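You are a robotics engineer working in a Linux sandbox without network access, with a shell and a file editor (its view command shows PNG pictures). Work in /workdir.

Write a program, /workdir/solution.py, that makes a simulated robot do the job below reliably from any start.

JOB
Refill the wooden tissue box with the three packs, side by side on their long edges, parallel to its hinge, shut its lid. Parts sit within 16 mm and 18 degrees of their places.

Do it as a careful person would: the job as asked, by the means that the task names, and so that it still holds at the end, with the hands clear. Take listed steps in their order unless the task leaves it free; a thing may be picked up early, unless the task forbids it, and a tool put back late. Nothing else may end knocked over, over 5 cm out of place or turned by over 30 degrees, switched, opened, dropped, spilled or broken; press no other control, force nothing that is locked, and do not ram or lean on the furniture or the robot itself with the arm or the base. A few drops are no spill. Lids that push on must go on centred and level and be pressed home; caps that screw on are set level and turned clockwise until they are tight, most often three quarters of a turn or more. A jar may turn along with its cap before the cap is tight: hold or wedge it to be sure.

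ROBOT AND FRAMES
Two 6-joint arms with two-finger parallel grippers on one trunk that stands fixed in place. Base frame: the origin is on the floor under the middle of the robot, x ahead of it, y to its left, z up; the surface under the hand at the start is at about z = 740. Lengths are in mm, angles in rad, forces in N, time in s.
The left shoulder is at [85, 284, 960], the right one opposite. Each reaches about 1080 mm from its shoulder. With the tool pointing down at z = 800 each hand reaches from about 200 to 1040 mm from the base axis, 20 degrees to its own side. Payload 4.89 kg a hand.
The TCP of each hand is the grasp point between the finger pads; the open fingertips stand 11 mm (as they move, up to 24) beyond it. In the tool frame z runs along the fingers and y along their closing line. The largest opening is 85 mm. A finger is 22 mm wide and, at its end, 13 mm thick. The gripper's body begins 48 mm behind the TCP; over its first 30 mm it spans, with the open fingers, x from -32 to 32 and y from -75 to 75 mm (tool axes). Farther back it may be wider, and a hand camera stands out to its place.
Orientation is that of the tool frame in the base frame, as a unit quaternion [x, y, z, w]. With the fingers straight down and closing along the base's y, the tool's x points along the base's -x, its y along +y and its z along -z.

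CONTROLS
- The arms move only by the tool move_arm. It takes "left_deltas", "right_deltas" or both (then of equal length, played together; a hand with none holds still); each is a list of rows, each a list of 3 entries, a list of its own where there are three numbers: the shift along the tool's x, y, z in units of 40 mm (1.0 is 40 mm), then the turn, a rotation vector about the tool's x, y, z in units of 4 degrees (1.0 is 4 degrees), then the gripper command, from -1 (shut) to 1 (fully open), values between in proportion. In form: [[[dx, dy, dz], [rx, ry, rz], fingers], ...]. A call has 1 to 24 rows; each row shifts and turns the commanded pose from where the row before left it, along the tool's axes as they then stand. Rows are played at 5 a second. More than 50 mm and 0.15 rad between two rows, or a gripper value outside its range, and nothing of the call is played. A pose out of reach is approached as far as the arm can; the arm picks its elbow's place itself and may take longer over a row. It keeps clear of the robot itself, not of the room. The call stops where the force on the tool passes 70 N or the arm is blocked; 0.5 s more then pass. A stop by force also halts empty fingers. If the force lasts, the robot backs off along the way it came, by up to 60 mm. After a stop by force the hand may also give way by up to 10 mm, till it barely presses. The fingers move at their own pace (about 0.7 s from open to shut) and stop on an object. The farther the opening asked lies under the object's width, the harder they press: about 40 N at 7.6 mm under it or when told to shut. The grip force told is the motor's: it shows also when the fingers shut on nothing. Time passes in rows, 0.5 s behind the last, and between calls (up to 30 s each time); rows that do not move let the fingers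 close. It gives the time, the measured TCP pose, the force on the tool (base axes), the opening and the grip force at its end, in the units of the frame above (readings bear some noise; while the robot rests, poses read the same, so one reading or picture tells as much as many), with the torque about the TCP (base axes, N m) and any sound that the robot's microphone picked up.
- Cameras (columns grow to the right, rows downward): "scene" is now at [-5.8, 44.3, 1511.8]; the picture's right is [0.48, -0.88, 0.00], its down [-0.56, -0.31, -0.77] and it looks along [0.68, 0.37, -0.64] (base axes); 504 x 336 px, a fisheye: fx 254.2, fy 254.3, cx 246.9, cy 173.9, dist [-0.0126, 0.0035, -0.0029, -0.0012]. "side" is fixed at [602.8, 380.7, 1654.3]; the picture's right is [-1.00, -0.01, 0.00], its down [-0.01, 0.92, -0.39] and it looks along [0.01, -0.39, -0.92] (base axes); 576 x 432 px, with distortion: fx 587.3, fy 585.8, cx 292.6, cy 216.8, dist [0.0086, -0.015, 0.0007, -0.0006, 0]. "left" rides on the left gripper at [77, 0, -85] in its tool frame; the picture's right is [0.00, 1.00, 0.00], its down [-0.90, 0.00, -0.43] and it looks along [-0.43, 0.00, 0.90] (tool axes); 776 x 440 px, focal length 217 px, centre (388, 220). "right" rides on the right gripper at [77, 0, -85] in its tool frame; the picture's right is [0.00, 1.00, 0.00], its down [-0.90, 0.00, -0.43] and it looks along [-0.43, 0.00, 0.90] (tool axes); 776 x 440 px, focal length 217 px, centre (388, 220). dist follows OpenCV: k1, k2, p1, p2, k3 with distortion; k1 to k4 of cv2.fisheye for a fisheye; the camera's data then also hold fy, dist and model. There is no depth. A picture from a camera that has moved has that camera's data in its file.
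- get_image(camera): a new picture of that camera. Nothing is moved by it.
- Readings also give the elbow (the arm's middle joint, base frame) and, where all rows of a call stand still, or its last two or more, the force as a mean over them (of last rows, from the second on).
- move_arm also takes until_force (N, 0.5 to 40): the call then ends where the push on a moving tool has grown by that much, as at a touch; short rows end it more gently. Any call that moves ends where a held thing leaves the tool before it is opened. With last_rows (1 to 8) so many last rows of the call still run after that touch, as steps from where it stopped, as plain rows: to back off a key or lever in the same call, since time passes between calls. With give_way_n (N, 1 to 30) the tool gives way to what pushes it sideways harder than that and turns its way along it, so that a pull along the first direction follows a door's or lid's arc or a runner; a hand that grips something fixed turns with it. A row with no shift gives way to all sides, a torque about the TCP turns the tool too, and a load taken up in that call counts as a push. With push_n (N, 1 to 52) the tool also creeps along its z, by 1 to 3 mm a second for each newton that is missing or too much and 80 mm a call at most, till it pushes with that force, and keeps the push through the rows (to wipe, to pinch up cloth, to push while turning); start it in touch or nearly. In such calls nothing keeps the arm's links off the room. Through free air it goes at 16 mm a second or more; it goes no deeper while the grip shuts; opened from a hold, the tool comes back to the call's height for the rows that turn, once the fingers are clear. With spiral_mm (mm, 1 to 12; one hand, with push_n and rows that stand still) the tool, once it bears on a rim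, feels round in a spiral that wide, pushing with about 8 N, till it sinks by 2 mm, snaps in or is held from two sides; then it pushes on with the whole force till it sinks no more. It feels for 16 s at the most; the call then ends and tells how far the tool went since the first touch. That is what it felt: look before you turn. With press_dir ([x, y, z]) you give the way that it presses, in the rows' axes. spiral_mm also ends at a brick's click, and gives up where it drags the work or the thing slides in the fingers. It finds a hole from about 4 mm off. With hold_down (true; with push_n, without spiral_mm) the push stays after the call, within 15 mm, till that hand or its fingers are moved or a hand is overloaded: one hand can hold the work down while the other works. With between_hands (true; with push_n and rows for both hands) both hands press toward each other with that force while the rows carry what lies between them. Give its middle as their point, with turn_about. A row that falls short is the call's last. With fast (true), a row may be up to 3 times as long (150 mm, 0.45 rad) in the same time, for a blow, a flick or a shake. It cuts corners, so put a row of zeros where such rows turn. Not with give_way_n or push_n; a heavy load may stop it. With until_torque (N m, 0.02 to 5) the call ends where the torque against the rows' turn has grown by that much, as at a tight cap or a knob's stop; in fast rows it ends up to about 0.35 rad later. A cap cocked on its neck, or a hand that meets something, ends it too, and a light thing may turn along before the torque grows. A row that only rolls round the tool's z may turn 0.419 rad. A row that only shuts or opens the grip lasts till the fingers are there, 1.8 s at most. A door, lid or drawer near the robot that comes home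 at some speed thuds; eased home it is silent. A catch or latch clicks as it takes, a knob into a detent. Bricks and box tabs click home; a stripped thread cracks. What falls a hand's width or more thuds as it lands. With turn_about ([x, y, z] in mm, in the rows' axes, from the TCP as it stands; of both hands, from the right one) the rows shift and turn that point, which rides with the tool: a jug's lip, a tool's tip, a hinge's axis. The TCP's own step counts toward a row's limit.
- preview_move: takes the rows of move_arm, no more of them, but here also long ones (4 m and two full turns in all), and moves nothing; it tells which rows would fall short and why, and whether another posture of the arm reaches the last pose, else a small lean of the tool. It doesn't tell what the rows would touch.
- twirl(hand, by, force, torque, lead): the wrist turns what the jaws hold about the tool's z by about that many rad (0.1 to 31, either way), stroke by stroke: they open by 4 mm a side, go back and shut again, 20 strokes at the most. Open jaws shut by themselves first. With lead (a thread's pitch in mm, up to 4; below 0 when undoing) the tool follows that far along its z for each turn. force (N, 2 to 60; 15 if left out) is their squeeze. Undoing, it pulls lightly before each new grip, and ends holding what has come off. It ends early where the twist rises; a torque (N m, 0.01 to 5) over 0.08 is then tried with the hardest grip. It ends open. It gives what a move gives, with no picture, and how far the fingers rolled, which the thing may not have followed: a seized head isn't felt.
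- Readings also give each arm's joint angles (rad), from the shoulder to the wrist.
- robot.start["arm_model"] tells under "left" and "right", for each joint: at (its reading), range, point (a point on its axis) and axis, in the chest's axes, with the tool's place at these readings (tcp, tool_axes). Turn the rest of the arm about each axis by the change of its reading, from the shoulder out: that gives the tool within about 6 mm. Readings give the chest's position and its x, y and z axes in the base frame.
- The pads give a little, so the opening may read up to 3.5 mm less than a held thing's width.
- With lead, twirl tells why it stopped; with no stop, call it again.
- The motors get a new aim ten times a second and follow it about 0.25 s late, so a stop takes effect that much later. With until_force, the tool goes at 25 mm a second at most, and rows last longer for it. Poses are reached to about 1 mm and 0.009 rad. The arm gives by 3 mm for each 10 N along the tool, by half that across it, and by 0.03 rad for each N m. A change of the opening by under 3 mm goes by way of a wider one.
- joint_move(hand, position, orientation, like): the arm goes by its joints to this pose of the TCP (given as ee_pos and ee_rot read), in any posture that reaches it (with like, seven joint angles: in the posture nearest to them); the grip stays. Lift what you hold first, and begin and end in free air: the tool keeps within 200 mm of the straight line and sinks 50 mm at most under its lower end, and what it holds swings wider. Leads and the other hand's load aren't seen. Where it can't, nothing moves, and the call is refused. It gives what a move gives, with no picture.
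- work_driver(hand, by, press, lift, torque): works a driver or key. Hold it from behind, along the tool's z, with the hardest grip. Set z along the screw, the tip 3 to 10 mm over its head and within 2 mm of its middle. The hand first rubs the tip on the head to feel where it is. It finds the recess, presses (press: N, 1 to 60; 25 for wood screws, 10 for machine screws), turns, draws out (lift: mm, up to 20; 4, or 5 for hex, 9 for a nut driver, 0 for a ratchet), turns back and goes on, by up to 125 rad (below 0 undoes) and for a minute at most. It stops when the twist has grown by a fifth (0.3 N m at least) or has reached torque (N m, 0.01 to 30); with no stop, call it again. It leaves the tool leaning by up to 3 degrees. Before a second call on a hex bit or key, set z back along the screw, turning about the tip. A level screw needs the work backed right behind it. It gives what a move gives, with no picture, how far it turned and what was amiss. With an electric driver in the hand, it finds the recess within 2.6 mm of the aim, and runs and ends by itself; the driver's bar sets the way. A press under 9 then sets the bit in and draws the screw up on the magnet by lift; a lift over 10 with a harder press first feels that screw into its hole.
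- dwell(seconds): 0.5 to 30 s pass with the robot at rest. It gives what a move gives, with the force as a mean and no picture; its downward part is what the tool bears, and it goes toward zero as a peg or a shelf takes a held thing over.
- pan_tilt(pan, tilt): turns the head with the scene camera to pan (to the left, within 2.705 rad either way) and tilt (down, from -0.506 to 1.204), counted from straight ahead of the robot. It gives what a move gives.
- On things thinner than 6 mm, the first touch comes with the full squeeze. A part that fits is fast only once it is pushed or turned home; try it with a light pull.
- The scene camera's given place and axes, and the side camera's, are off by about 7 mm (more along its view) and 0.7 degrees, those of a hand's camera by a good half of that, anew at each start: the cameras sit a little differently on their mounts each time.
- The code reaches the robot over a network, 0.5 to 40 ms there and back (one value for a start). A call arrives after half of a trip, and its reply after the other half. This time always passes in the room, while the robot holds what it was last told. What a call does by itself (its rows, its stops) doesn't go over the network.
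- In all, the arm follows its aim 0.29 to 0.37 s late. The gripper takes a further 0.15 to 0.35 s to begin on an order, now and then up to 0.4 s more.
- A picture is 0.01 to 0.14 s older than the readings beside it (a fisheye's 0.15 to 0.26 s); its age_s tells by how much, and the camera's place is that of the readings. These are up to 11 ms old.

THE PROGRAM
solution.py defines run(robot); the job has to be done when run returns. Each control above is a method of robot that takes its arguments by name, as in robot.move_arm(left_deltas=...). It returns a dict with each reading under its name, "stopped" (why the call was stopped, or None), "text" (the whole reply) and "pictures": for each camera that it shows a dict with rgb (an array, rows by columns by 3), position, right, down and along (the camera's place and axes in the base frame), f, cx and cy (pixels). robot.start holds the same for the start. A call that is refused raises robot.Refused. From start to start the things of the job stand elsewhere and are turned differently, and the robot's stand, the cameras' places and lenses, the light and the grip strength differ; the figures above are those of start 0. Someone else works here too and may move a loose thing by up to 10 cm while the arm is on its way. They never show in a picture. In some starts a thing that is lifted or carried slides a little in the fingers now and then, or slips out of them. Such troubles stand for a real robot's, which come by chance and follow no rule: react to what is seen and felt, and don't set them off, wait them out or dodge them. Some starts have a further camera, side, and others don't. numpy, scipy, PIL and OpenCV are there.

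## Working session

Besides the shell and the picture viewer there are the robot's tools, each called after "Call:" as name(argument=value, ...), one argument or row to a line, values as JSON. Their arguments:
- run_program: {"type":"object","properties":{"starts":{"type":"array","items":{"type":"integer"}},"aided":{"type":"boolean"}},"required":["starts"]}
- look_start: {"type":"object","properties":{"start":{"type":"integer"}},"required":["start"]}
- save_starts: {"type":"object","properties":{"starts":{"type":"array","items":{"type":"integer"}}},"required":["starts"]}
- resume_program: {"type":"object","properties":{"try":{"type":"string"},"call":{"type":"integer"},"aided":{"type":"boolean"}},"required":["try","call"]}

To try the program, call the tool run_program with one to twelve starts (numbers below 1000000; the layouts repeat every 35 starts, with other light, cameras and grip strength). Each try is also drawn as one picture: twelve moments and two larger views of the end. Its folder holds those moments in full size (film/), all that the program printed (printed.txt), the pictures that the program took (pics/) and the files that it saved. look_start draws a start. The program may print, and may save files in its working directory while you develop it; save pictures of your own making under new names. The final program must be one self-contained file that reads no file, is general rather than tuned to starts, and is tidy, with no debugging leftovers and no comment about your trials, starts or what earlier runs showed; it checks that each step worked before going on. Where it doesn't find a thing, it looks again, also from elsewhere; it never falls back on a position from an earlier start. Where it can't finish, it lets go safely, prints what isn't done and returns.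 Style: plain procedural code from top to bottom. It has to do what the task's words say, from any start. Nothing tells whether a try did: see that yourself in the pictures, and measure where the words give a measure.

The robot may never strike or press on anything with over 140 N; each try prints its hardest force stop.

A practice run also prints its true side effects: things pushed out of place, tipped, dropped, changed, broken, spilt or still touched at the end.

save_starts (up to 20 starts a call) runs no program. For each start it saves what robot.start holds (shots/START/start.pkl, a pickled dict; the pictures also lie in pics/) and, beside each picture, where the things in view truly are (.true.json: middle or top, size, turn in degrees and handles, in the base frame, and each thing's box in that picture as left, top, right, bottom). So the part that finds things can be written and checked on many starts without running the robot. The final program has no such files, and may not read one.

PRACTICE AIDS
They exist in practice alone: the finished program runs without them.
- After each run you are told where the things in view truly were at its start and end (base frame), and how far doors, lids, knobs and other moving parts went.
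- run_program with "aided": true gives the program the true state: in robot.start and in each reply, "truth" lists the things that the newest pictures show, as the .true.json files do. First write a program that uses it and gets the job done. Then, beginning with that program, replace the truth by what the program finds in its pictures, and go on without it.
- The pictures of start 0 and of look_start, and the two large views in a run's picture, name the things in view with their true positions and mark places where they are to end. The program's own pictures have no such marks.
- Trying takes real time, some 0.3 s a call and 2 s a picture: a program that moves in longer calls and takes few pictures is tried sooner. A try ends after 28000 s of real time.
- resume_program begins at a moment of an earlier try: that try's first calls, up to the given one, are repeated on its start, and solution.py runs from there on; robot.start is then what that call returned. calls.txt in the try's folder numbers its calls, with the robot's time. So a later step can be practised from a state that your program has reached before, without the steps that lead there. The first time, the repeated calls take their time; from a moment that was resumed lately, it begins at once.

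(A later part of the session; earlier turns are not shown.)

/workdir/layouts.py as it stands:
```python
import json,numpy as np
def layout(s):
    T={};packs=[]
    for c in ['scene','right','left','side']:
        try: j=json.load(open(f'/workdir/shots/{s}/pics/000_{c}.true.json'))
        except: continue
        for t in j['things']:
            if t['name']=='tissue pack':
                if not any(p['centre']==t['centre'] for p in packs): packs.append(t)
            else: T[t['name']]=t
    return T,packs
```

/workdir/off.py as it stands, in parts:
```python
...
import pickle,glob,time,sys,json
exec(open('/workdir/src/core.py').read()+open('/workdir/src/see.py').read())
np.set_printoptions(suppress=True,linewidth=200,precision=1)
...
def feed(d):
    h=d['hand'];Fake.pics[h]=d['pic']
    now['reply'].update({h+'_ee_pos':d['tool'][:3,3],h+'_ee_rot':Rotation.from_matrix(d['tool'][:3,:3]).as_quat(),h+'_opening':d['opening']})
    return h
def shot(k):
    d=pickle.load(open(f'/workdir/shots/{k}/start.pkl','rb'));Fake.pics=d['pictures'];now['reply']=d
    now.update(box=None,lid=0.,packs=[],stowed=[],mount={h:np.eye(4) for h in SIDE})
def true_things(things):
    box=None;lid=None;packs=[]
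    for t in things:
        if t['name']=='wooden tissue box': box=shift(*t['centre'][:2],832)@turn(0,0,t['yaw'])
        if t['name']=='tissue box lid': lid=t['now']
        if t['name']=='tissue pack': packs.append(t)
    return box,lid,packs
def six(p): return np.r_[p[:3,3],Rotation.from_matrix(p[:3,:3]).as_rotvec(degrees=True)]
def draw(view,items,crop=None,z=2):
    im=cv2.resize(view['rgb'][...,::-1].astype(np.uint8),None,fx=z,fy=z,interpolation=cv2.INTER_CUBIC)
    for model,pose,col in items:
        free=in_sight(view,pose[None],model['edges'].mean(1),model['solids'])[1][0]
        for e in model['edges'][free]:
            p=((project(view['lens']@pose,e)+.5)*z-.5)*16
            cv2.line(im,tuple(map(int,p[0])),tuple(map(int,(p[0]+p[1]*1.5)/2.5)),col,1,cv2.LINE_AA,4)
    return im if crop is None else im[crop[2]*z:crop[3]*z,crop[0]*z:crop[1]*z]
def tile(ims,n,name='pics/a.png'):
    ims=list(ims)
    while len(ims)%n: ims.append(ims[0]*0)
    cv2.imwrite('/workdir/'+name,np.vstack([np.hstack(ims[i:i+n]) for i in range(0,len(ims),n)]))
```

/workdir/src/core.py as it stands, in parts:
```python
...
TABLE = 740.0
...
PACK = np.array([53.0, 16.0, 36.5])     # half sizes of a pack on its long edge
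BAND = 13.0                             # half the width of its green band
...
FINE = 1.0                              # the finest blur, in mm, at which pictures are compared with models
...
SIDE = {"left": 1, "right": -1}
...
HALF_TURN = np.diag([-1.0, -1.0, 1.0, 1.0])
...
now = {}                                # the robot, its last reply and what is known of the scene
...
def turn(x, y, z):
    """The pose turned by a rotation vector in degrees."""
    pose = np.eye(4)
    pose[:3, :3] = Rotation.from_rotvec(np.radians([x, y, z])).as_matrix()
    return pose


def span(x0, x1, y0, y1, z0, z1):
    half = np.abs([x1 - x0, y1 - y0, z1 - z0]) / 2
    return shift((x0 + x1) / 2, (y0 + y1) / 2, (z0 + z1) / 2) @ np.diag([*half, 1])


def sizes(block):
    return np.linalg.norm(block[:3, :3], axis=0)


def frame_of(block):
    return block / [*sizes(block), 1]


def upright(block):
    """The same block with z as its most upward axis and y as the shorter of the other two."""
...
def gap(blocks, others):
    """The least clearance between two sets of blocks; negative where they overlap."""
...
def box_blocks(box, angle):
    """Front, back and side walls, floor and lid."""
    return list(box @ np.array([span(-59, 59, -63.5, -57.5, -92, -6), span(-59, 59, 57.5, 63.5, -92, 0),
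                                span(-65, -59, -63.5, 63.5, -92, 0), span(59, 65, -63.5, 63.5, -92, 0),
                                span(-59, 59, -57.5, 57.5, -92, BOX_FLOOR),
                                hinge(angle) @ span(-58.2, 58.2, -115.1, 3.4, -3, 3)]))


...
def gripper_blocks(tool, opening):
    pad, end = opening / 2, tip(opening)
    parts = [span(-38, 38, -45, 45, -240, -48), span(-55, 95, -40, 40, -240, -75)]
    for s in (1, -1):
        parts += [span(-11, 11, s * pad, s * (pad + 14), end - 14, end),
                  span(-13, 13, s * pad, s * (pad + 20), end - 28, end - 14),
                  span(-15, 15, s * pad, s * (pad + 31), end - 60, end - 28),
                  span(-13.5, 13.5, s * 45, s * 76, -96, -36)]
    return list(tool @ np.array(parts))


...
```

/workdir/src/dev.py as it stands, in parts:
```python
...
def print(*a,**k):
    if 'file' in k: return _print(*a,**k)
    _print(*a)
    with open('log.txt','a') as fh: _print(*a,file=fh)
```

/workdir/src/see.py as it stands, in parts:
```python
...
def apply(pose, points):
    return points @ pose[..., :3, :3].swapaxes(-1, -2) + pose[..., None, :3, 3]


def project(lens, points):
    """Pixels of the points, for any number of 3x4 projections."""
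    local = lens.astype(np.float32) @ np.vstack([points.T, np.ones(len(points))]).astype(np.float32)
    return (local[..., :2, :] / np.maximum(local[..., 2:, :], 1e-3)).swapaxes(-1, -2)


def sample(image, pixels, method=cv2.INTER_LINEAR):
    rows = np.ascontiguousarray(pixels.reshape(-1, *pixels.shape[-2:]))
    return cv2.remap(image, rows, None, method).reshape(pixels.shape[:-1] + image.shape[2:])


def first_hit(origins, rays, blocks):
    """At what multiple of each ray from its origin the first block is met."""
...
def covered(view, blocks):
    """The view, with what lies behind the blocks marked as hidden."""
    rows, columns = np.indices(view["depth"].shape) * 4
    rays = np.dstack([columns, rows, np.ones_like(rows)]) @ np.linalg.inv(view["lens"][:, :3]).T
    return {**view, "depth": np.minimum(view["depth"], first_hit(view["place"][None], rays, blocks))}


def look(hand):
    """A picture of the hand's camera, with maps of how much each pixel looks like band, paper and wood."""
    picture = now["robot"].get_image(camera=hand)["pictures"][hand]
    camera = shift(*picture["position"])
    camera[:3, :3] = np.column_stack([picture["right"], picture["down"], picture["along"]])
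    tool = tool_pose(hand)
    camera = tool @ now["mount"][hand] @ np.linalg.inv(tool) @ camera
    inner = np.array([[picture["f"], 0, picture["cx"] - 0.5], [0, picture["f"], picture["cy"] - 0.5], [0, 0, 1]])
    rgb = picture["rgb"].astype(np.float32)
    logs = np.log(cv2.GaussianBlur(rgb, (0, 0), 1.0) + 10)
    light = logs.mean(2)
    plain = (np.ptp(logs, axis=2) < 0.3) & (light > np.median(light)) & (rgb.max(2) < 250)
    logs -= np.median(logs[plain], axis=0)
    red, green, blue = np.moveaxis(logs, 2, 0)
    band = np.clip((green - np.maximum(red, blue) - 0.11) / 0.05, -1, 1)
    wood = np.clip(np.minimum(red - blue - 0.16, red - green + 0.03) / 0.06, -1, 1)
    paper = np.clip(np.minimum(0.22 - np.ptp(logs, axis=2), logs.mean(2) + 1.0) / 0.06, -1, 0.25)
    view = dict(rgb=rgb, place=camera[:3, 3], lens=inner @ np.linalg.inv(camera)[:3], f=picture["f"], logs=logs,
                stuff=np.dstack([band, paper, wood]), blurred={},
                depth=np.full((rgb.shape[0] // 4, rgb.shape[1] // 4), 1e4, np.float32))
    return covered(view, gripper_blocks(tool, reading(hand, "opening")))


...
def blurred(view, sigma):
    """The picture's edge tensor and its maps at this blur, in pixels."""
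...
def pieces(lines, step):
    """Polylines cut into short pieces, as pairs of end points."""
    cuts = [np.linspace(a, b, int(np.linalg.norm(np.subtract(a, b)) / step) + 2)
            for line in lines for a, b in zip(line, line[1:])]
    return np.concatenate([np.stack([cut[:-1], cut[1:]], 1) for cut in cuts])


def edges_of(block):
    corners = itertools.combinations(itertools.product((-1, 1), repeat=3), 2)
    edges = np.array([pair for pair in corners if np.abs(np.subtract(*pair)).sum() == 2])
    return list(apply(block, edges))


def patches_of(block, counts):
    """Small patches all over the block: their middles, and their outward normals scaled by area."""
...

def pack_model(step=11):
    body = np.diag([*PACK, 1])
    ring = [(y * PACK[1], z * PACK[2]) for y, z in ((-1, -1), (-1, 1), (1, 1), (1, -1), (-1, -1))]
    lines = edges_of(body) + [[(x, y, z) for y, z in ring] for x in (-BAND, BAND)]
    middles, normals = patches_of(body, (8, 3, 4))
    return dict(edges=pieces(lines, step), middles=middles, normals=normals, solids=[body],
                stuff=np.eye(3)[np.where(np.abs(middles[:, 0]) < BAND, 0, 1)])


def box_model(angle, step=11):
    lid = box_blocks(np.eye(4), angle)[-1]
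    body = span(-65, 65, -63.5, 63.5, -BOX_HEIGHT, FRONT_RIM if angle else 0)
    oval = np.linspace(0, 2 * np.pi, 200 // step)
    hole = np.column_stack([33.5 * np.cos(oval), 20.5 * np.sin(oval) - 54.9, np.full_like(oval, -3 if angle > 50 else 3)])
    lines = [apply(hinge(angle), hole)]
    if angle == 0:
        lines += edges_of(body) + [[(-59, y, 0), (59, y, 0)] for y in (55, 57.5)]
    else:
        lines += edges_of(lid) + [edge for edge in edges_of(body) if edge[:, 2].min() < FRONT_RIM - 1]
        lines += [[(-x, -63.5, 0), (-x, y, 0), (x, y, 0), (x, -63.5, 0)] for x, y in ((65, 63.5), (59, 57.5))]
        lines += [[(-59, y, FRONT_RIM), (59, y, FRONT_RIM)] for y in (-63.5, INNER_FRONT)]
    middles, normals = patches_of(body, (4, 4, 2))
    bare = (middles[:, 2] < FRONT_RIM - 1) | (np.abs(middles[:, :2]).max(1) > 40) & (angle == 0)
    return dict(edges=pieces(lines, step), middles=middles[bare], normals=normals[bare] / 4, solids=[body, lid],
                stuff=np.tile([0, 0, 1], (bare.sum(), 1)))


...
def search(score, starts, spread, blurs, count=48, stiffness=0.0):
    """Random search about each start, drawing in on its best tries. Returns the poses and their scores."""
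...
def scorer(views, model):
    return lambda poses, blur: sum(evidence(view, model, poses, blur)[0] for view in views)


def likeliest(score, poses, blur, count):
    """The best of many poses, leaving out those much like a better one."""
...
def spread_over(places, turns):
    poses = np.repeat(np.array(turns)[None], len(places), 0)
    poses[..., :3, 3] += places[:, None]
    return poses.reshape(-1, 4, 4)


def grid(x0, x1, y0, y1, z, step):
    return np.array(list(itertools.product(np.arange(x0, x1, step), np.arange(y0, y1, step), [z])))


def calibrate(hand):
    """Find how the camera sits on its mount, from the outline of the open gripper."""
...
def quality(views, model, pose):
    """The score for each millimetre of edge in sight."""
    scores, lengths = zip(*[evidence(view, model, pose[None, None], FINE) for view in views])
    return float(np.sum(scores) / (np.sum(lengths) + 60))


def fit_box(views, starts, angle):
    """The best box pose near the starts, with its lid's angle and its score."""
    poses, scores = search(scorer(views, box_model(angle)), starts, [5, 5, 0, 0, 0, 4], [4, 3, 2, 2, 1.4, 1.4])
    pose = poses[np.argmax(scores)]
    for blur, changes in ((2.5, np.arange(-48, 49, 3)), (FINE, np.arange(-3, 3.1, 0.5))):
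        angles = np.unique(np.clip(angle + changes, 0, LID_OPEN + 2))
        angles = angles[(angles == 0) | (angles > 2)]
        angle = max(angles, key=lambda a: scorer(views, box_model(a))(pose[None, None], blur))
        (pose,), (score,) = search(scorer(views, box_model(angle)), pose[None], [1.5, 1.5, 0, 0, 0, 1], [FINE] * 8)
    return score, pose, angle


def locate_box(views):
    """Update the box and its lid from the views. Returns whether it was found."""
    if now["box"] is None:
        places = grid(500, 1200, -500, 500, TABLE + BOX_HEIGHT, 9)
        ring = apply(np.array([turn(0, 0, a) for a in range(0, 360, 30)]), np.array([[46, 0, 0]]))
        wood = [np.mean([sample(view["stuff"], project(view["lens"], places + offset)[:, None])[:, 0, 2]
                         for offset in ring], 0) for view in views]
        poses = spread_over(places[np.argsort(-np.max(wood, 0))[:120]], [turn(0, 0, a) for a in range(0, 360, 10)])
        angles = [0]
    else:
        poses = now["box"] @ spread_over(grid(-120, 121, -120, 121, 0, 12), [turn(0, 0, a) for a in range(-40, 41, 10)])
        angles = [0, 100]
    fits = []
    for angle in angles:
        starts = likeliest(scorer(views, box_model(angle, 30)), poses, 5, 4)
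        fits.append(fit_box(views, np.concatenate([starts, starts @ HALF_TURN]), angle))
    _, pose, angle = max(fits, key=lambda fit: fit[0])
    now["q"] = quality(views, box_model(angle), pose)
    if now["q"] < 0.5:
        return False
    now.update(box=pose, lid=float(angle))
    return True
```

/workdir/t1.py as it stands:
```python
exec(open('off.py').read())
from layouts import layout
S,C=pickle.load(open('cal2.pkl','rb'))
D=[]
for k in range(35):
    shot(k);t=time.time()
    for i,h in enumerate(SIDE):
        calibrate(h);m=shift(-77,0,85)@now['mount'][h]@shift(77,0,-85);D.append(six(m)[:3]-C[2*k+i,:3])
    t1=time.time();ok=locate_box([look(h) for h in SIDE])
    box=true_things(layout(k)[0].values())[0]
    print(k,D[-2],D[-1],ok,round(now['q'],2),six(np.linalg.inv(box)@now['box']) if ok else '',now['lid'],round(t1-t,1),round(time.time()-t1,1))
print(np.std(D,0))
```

View /workdir/pics/a.png

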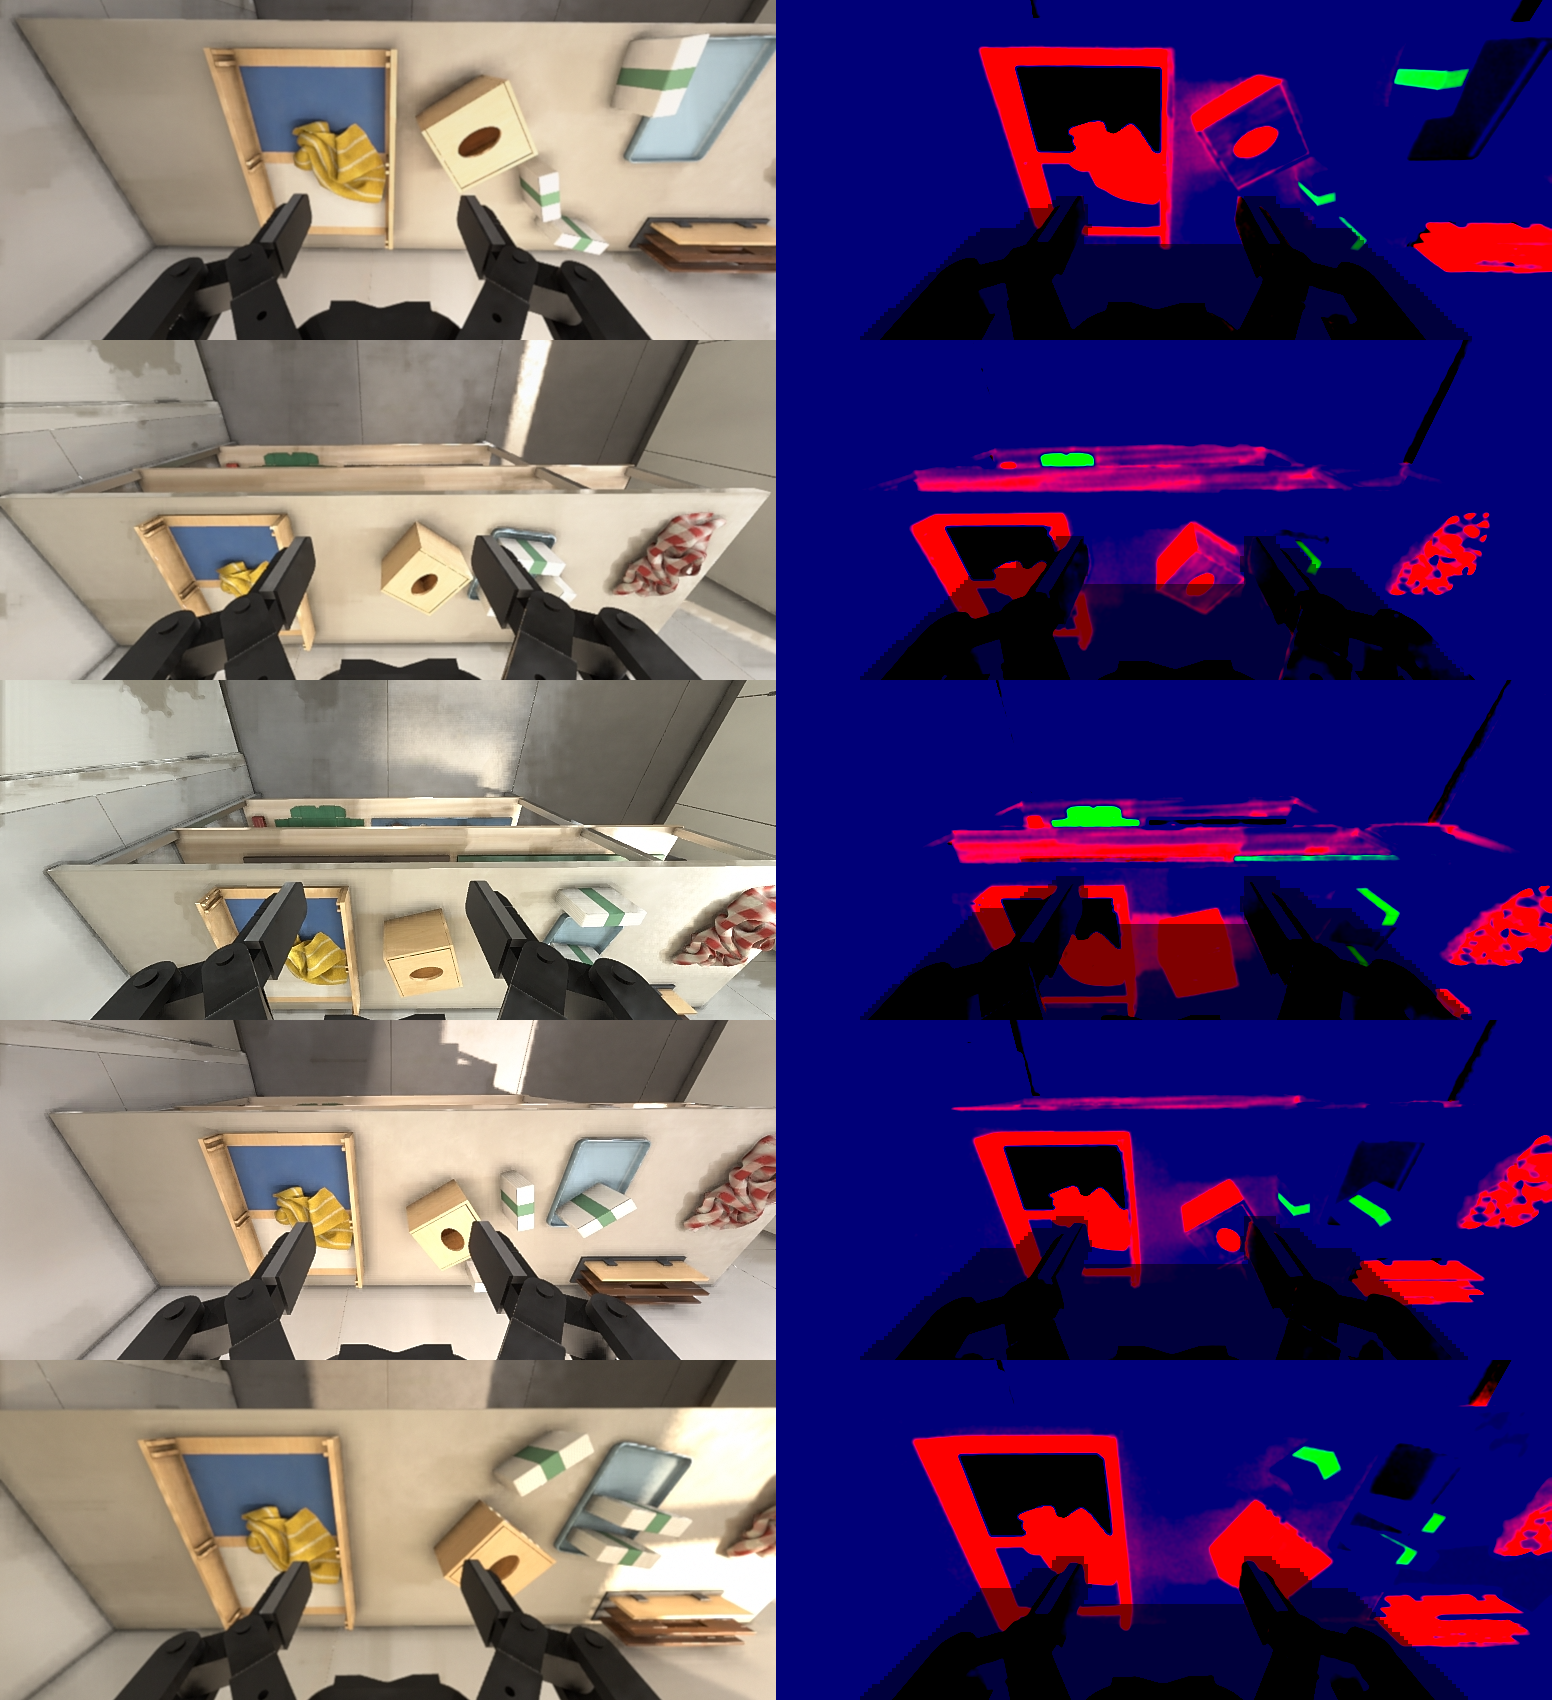

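```bash
cd /workdir && cat > t2.py <<'E'
exec(open('off.py').read())
from layouts import layout
np.set_printoptions(precision=2)
rows=[]
for k in range(35):
    shot(k);calibrate('right');v=look('right')
    box=true_things(layout(k)[0].values())[0]
    def at(P):
        P=apply(box,np.array(P,float));px=project(v['lens'],P)[:,None]
        ok=sample(v['depth'],px/4,0)[:,0]>500
        ok&=first_hit(v['place'][None],P-v['place'],[box@span(-64,64,-63,63,-92,-1)])>.99
        if not ok.any(): return np.full(3,np.nan),np.full(3,np.nan)
        l=np.median(sample(v['logs'],px)[ok,0],0);return np.array([l[0]-l[1],l[1]-l[2],l.mean()]),np.median(sample(v['rgb'],px)[ok,0],0)
    a=np.radians(np.arange(0,360,20))
    t=at(np.c_[46*np.cos(a),42*np.sin(a),0*a]);o=at(np.c_[110*np.cos(a),110*np.sin(a),0*a-92])
    print(k,t[0],t[1].round(),o[0])
E
python3 t2.py
```

```text
0 [0.12 0.2  0.19] [232. 194. 141.] [0.02 0.04 0.  ]
1 [0.13 0.23 0.31] [254. 225. 165.] [0.05 0.06 0.12]
2 [0.16 0.25 0.15] [237. 199. 151.] [0.04 0.08 0.03]
3 [nan nan nan] [nan nan nan] [0.06 0.11 0.01]
4 [0.14 0.23 0.14] [221. 184. 133.] [ 0.03  0.06 -0.  ]
5 [0.15 0.24 0.22] [226. 191. 138.] [0.04 0.08 0.08]
6 [0.14 0.22 0.17] [206. 175. 125.] [ 0.04  0.1  -0.04]
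7 [0.1  0.23 0.29] [225. 204. 155.] [0.05 0.1  0.08]
8 [nan nan nan] [nan nan nan] [ 0.03  0.06 -0.  ]
9 [0.15 0.24 0.12] [225. 191. 141.] [ 0.04  0.07 -0.02]
10 [0.14 0.22 0.16] [249. 205. 147.] [0.04 0.03 0.  ]
11 [-0.01  0.17  0.2 ] [255. 242. 181.] [0.05 0.06 0.08]
12 [0.08 0.24 0.17] [255. 216. 144.] [ 0.04  0.09 -0.04]
13 [-0.01  0.11  0.18] [244. 233. 187.] [ 0.07  0.04 -0.  ]
14 [0.08 0.24 0.11] [255. 228. 165.] [ 0.05  0.07 -0.02]
15 [0.13 0.24 0.16] [236. 194. 146.] [ 0.05  0.07 -0.12]
16 [0.17 0.25 0.2 ] [249. 205. 144.] [ 0.07  0.1  -0.03]
17 [nan nan nan] [nan nan nan] [0.04 0.05 0.23]
18 [0.13 0.25 0.23] [234. 197. 142.] [0.03 0.07 0.07]
19 [0.1  0.21 0.21] [223. 199. 148.] [0.03 0.06 0.07]
20 [0.1  0.23 0.19] [238. 202. 147.] [0.05 0.06 0.03]
21 [0.14 0.21 0.21] [213. 174. 126.] [0.04 0.05 0.01]
22 [0.   0.15 0.24] [253. 238. 184.] [0.04 0.06 0.07]
23 [0.05 0.19 0.4 ] [251. 229. 171.] [0.06 0.08 0.17]
24 [0.16 0.26 0.17] [232. 193. 140.] [ 0.05  0.09 -0.04]
25 [0.17 0.26 0.13] [249. 202. 145.] [ 0.08  0.1  -0.06]
26 [0.12 0.24 0.25] [255. 214. 153.] [0.06 0.09 0.02]
27 [0.06 0.22 0.25] [255. 219. 157.] [0.05 0.05 0.1 ]
28 [nan nan nan] [nan nan nan] [0.04 0.06 0.03]
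29 [0.04 0.2  0.33] [255. 238. 182.] [0.05 0.06 0.15]
30 [0.09 0.22 0.32] [248. 212. 157.] [0.06 0.08 0.11]
31 [nan nan nan] [nan nan nan] [0.06 0.08 0.08]
32 [-0.06  0.16  0.21] [255. 255. 200.] [0.06 0.08 0.07]
33 [nan nan nan] [nan nan nan] [ 0.06  0.09 -0.03]
34 [0.15 0.22 0.2 ] [226. 187. 141.] [ 0.05  0.07 -0.  ]
```

```bash
cd /workdir && python3 - <<'E'
s=open('src/see.py').read()
s=s.replace('''    wood = np.clip(np.minimum(red - blue - 0.16, red - green + 0.03) / 0.06, -1, 1)
''','''    glare = rgb[..., 0] > 0.96 * rgb[..., 0].max()
    wood = np.clip(np.minimum(green - blue - 0.13 + 0.09 * glare, red - green + 0.12) / 0.04, -1, 1)
''')
s=s.replace('''f=picture["f"], logs=logs,
                stuff=np.dstack([band, paper, wood])''','''f=picture["f"], logs=logs,
                stuff=np.dstack([band, paper, wood])''')
a=s.index('def pack_model');b=s.index('def box_model')
s=s[:a]+'''def pack_model(half, step=11):
    """Edges and surface of a pack with these half sizes; the band runs round its longest axis."""
    body, long = np.diag([*half, 1]), np.argmax(half)
    band = np.diag([*np.where(half == half[long], BAND, half), 1])
    lines = edges_of(body) + [edge for edge in edges_of(band) if edge[0, long] == edge[1, long]]
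    middles, normals = patches_of(body, np.round(half / half[long] * 88 / step).astype(int) + (half < 20))
    return dict(edges=pieces(lines, step), middles=middles, normals=normals, solids=[body],
                stuff=np.eye(3)[np.where(np.abs(middles[:, long]) < BAND, 0, 1)])


'''+s[b:]
s=s.replace("angles = angles[(angles == 0) | (angles > 2)]","angles = angles[(angles == 0) | (angles > 8)]")
a=s.index('        ring = apply(');b=s.index('        angles = [0]')
s=s[:a]+'''        ring = apply(np.array([turn(0, 0, a) for a in range(0, 360, 30)]), np.array([[44, 0, 0]]))[:, 0]
        rank = []
        for view in views:
            pixels = project(view["lens"], (places[:, None] + [[0, 0, 0], *ring]).reshape(-1, 3)).reshape(-1, 13, 2)
            light = sample(view["logs"].mean(2), pixels)
            rank.append(sample(view["stuff"], pixels)[:, 1:, 2].mean(1) + np.minimum(light.mean(1) - light[:, 0], 0.5))
        poses = spread_over(places[np.argsort(-np.max(rank, 0))[:120]], [turn(0, 0, a) for a in range(0, 360, 10)])
'''+s[b:]
s=s.replace("np.concatenate([starts, starts @ HALF_TURN])","np.concatenate([starts @ turn(0, 0, a) for a in (range(0, 360, 90) if now[\"box\"] is None else [0])])")
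s+='''

def explained(view, block):
    """The view without the pixels that show this block."""
    return {**view, "depth": np.where(covered(view, [block])["depth"] < view["depth"], 0, view["depth"])}


def fit_pack(views, half, starts):
    """The best pack near the starts, as (score, quality, block). It is taken as level unless it clearly leans."""
    model = pack_model(half)
    score = scorer(views, model)
    poses, scores = search(score, starts, [4, 4, 1, 0, 0, 5], [3, 2, 2, 1.4, 1.4, FINE], stiffness=2)
    (level,), (level_score,) = search(score, poses[[np.argmax(scores)]], [1, 1, 0.7, 0, 0, 1], [FINE] * 5, stiffness=1)
    (leaning,), (lean_score,) = search(score, level[None], [3, 3, 5, 9, 7, 3], [3, 2, 2, 1.4, 1.4] + [FINE] * 7, 100)
    best, pose = max((level_score, level), (0.85 * lean_score - 20, leaning), key=lambda fit: fit[0])
    return best, quality(views, model, pose), upright(pose @ np.diag([*half, 1]))


def locate_packs(views, centre, radius, most):
    """Blocks of the packs in the views, within the radius of a point of the table."""
    walls = box_blocks(now["box"], now["lid"])
    views, found, options = [covered(view, walls) for view in views], [], []
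    for half in PACK, PACK[[0, 2, 1]], PACK[[2, 1, 0]]:
        places = grid(centre[0] - radius, centre[0] + radius, centre[1] - radius, centre[1] + radius,
                      TABLE + 3 + half[2], 6)
        on_band = places + [0, 0, half[2] if half[2] < PACK[0] else 0]
        near = 1 if half[2] < PACK[0] else 8
        green = [sample(blurred(view, near)[1] + 1, project(view["lens"], on_band)[:, None])[:, 0, 0] for view in views]
        places = places[np.max(green, 0) > 0.8 / near]
        options.append((half, spread_over(places, [turn(0, 0, a) for a in range(0, 180, 12)])))
    while len(found) < most:
        fits = [fit_pack(views, half, likeliest(scorer(views, pack_model(half, 22)), poses, 3, 5))
                for half, poses in options if len(poses)]
        fits = [fit for fit in fits if gap([fit[2]], walls[:4] + found) > -5]
        now.setdefault("pq", []).append([(round(f[0]), round(f[1], 2)) for f in fits])
        if not fits or max(fits, key=lambda fit: fit[0])[1] < 0.5:
            break
        found.append(max(fits, key=lambda fit: fit[0])[2])
        views = [explained(view, found[-1]) for view in views]
    return found


def fit_load(view, tool, load):
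    """The held pack near where it was in the hand, as a block in the tool frame, with the fit's quality."""
    half = sizes(load)
    model = pack_model(half)
    slid = np.mgrid[-15:16:5, 0:1, -30:6:5].reshape(3, -1).T
    poses = tool @ frame_of(load) @ spread_over(slid, [turn(0, a, 0) for a in range(-24, 25, 8)])
    starts = likeliest(scorer([view], model), poses, 3, 2)
    poses, scores = search(scorer([view], model), starts, [3, 1.5, 3, 3, 4, 1.5], [2.5, 2, 1.4, 1.4] + [FINE] * 10, 100, 1)
    pose = poses[np.argmax(scores)]
    return np.linalg.inv(tool) @ pose @ np.diag([*half, 1]), quality([view], model, pose)
'''
open('src/see.py','w').write(s)
c=open('src/core.py').read()
c=c.replace("parts = [span(-38, 38, -45, 45, -240, -48), span(-55, 95, -40, 40, -240, -75)]","parts = [span(-22, 22, -45, 45, -58, -48), span(-38, 38, -45, 45, -240, -58), span(-55, 95, -40, 40, -240, -75)]")
open('src/core.py','w').write(c)
E
cat > t3.py <<'E'
exec(open('off.py').read())
def perr(b,T):
    if not T: return 'NO TRUTH'
    t=min(T,key=lambda t:np.linalg.norm(b[:3,3]-t['centre']));f=frame_of(b)
    yaw=np.degrees(np.arctan2(f[1,0],f[0,0]));tilt=np.degrees(np.arccos(min(1,abs(f[2,2]))))
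    e=(b[:3,3]-t['centre'])@f[:3,:3]
    return f"{e} y{(yaw-t['yaw']+90)%180-90:.1f} t{tilt:.0f}/{t['tilt']} h{sizes(b)[2]:.0f}"
for run in sys.argv[1:]:
    print('==',run);now.update(box=None,lid=0.,mount={h:np.eye(4) for h in SIDE});V=[]
    for f in sorted(glob.glob(run+'/v*.pkl')):
        d=pickle.load(open(f,'rb'));h=feed(d);box,lid,T=true_things(d['truth']);t0=time.time();tag=d['tag'];out='';now['pq']=[]
        if tag=='cal': calibrate(h);continue
        v=look(h)
        if tag=='survey':
            V.append(v)
            if len(V)<2: T0=T;continue
            T=T+T0;views=V;V=[]
        else: views=[v]
        if d['load'] is not None:
            L,q=fit_load(v,d['tool'],d['load']);out+=f" load q{q:.2f} "+perr(d['tool']@L,T)
            views=[explained(v,d['tool']@L)]
        if tag in('survey','box'):
            ok=locate_box(views)
            out+=f" box {ok} q{now['q']:.2f} {six(np.linalg.inv(box)@now['box'])[[0,1,5]] if box is not None else ''} lid {now['lid']}/{lid}"
            if d['load'] is None and (tag=='survey' or now['lid']>60):
                P=locate_packs(views,*(([830,0],450,3) if tag=='survey' else (now['box'][:2,3],50,3)))
                out+=''.join('\n        '+perr(p,T) for p in P)+f" {now['pq']}"
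        if tag=='pack':
            P=locate_packs(views,d['tool'][:2,3],130,3);out+=''.join('\n        '+perr(p,T) for p in P)+f" {now['pq']}"
        print(f[-15:-4].split('/')[-1],f"{time.time()-t0:.1f}s",out,flush=True)
E
python3 t3.py runs/016_start1 > /tmp/o1.txt 2>&1 & python3 t1.py | awk '/True|False/{print}' | cut -c1-3,34-120; wait; cat /tmp/o1.txt
```

```text
0 [2] True 1.56 [ 0.1 -0.3  0.   0.   0.  -0.3] 0.0 0.5 1.9
1 [5] True 1.38 [1.4 0.8 0.  0.  0.  0.3] 0.0 0.5 2.0
2 [9] True 1.77 [ 0.5 -0.5  0.   0.   0.  -0.4] 0.0 0.5 1.7
3 [4] True 1.43 [0.5 0.5 0.  0.  0.  1.5] 0.0 0.5 1.4
4 [6] True 1.46 [-0.1  0.1  0.   0.   0.   0.1] 0.0 0.5 1.6
5 [5] True 1.6 [1.4 0.1 0.  0.  0.  0.3] 0.0 0.4 1.3
6 [8] True 1.44 [-1.1  0.2  0.   0.   0.  -0.4] 0.0 0.5 1.6
7 [4] True 1.78 [ 0.3 -0.4  0.   0.   0.   0.1] 0.0 0.5 1.4
8 [8] True 1.04 [0.1 0.4 0.  0.  0.  0.1] 0.0 0.5 1.6
9 [4] True 1.58 [ 1.  -0.4  0.   0.   0.   0.6] 0.0 0.5 1.4
10 .7] True 1.25 [-0.4 -1.4  0.   0.   0.   0.4] 0.0 0.5 1.8
11 .6] True 1.59 [ 0.8 -0.6  0.   0.   0.   0.7] 0.0 0.5 1.8
12 .5] True 1.43 [0.7 0.8 0.  0.  0.  0.2] 0.0 0.5 1.4
13 .3] True 1.42 [-0.7  0.2  0.   0.   0.   0.3] 0.0 0.5 1.7
14 .3] True 1.75 [ 4.1 -0.2  0.   0.   0.   0.7] 0.0 0.5 1.5
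15 .5] True 1.31 [ 2.6 -1.2  0.   0.   0.   0. ] 0.0 0.5 1.6
16 .1] True 1.36 [ 2.   0.8  0.   0.   0.  -0.2] 0.0 0.5 1.7
17 .4] True 1.6 [ 3.3  0.5  0.   0.   0.  -0.8] 0.0 0.5 1.4
18 .3] True 1.55 [-0.2 -0.8  0.   0.   0.  -0.3] 0.0 0.5 2.0
19 .6] True 1.72 [-0.5  0.5  0.   0.   0.   0.9] 0.0 0.6 1.4
20 .9] True 1.34 [-2.2 -1.6  0.   0.   0.   1.2] 0.0 0.7 1.7
21 .5] True 1.48 [-0.3 -0.1  0.   0.   0.   0.3] 0.0 0.5 1.5
22 .7] True 1.48 [2.3 1.4 0.  0.  0.  0.8] 0.0 0.5 1.8
23 .7] True 1.71 [-0.2  0.5  0.   0.   0.  -0. ] 0.0 0.5 1.4
24 .8] True 1.32 [-0.9 -0.4  0.   0.   0.   1.1] 0.0 0.5 1.6
25 .8] True 1.31 [-2.4  0.1  0.   0.   0.   0. ] 0.0 0.4 1.5
26 .8] True 1.73 [ 0.1 -2.7  0.   0.   0.   0.4] 0.0 0.5 1.4
27 .6] True 1.74 [-0.6 -1.1  0.   0.   0.   0.5] 0.0 0.4 1.5
28 .4] True 1.69 [-0.6 -1.3  0.   0.   0.   0.2] 0.0 0.5 1.4
29 .7] True 1.57 [ 0.8 -1.   0.   0.   0.  -0. ] 0.0 0.5 1.6
30 .7] True 1.42 [-0.7  0.9  0.   0.   0.  -0.4] 0.0 0.5 1.6
31 .5] True 1.41 [ 0.9 -0.6  0.   0.   0.   0.2] 0.0 0.4 1.4
32 .3] True 1.85 [-0.2  0.8  0.   0.   0.  -0. ] 0.0 0.5 1.5
33 .8] True 1.43 [ 4.5 -1.1  0.   0.   0.  -0.5] 0.0 0.5 1.3
34 .7] True 1.33 [2.5 0.3 0.  0.  0.  0.2] 0.0 0.5 1.5
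== runs/016_start1
v004_survey 5.9s  box True q1.62 [ 1.1 -0.2 -0.3] lid 0.0/-0.0
        [-0.   0.3 -0.3] y-0.6 t0/0 h36
        [0.3 0.4 0.1] y-1.1 t0/0 h36
        [-0.1  0.4 -1.1] y-0.4 t0/0 h36 [[(1876, 1.47), (452, 0.3), (711, 0.68)], [(1868, 1.75), (245, 0.24), (731, 0.7)], [(1861, 1.4), (245, 0.24)]]
v005_box 1.2s  box True q1.77 [ 0.6  1.  -0.3] lid 0.0/-0.0
v006_box 1.2s  box True q1.29 [0.7 7.8 0.3] lid 100.0/104.0 [[]]
v007_pack 1.7s 
        [ 0.1 -1.4 -1.8] y-0.2 t0/0 h36
        [ 0.2 -0.1 -1.5] y-0.3 t0/0 h36 [[(810, 1.45), (224, 0.38), (263, 0.41)], [(800, 1.86), (374, 1.23)], []]
v008_load 0.4s  load q1.44 [-0. -0. -0.] y-0.1 t0/0 h36
v009_load 0.4s  load q1.72 [ 0.  -0.5 -0.2] y-0.1 t1/0 h36
v010_box 1.2s  load q1.75 [-0.  -0.6 -0.3] y-0.1 t0/0 h36 box True q1.04 [0.6 7.5 0. ] lid 100.0/104.0
v011_box 2.0s  box True q1.34 [0.8 7.6 0.3] lid 100.0/104.0
        [ 0.3 -0.6 -1.7] y0.4 t0/0 h36 [[(1294, 2.16), (364, 0.53), (655, 1.54)], []]
v012_pack 1.7s 
        [-0.8 -0.7 -0.6] y0.6 t0/0 h36
        [ 0.  -0.2 -1.1] y-0.2 t0/0 h37 [[(937, 1.51), (415, 0.54), (518, 0.97)], [(788, 1.83), (168, 0.43)], []]
v013_load 0.4s  load q1.39 [-0.6  0.  -0.7] y0.2 t1/1 h36
v014_load 0.4s  load q1.41 [-0.6 -0.7  0.1] y0.2 t1/0 h36
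v015_box 1.2s  load q1.41 [-0.1  0.2  0.7] y0.3 t1/0 h36 box True q1.06 [0.9 7.4 0.3] lid 100.0/104.0
v016_box 1.2s  box True q1.26 [ 1.4 -0.3  1. ] lid 8.5/104.0
v017_pack 1.0s 
        [-0.4 -0.  -0.3] y0.3 t0/0 h36 [[(733, 1.7), (251, 0.61), (232, 0.61)], []]
v018_load 0.4s  load q1.27 [-11.6   0.8  -8.3] y0.1 t10/0 h36
v019_load 0.4s  load q1.45 [-0.2  0.   1.2] y-0.5 t1/0 h36
v020_box 1.4s  load q1.54 [ 0.9  0.6 -0.9] y0.0 t0/0 h36 box True q1.06 [0.3 7.2 0.2] lid 100.5/104.0
v021_box 2.7s  box True q1.39 [ 0.1  7.8 -0.1] lid 100.0/104.0
        [-0.9 -1.1 -1.9] y0.1 t0/0 h36
        [-1.8 -0.8 -3.3] y-0.1 t0/0 h36 [[(1041, 2.21), (1033, 2.07)], [(951, 1.97), (791, 1.26)], []]
v022_box 1.2s  box True q1.49 [0.3 0.  1. ] lid 8.5/-0.0
```

```bash
cd /workdir && cat > t4.py <<'E'
exec(open('off.py').read())
run=sys.argv[1];ims=[]
for f in sorted(glob.glob(run+'/v*.pkl')):
    d=pickle.load(open(f,'rb'));h=feed(d)
    if d['tag']=='cal': calibrate(h);continue
    if int(f.split('/v')[1][:3]) not in map(int,sys.argv[2:]): continue
    v=look(h);box,lid,T=true_things(d['truth'])
    it=[(box_model(round(lid)),box,(0,0,255))]
    if d['load'] is not None: it.append((pack_model(PACK),d['tool']@frame_of(d['load']),(255,0,0)))
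    ims.append(draw(v,it,(100,90,490,330),4))
tile(ims,1)
E
python3 t4.py runs/016_start1 6 18
```

```text
Traceback (most recent call last):
  File "/workdir/t4.py", line 11, in <module>
    tile(ims,1)
    ~~~~^^^^^^^
  File "<string>", line 35, in tile
cv2.error: OpenCV(4.12.0) /io/opencv/modules/imgcodecs/src/loadsave.cpp:1146: error: (-215:Assertion failed) !_img.empty() in function 'imwrite'
```

View /workdir/pics/a.png

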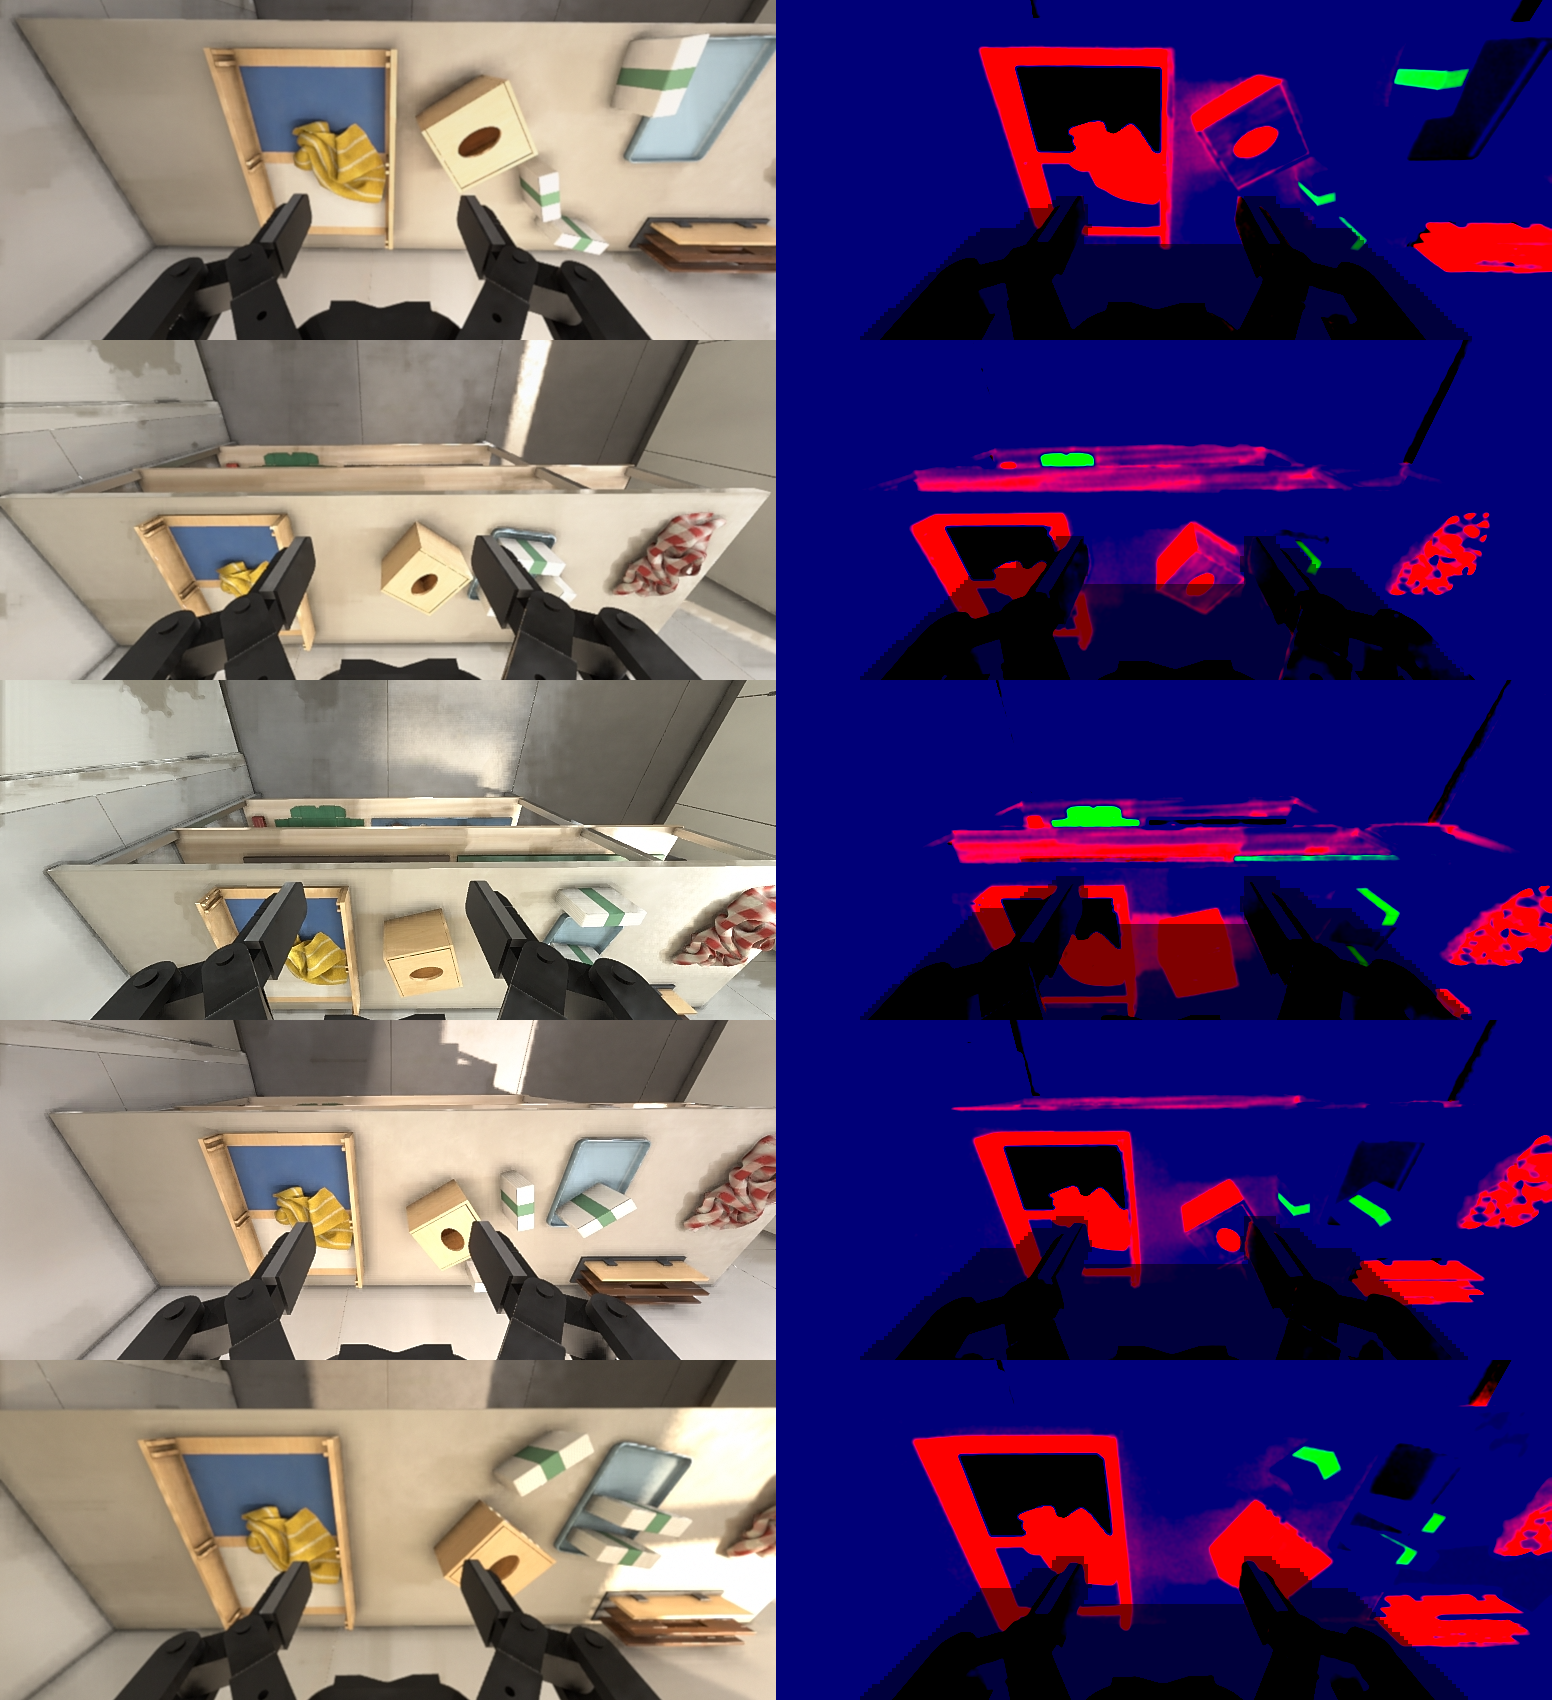

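```bash
cd /workdir && sed -i 's/(100,90,490,330),4/(110,500,100,330),4/' t4.py && python3 t4.py runs/016_start1 6 18
```

```text
(no output)
```

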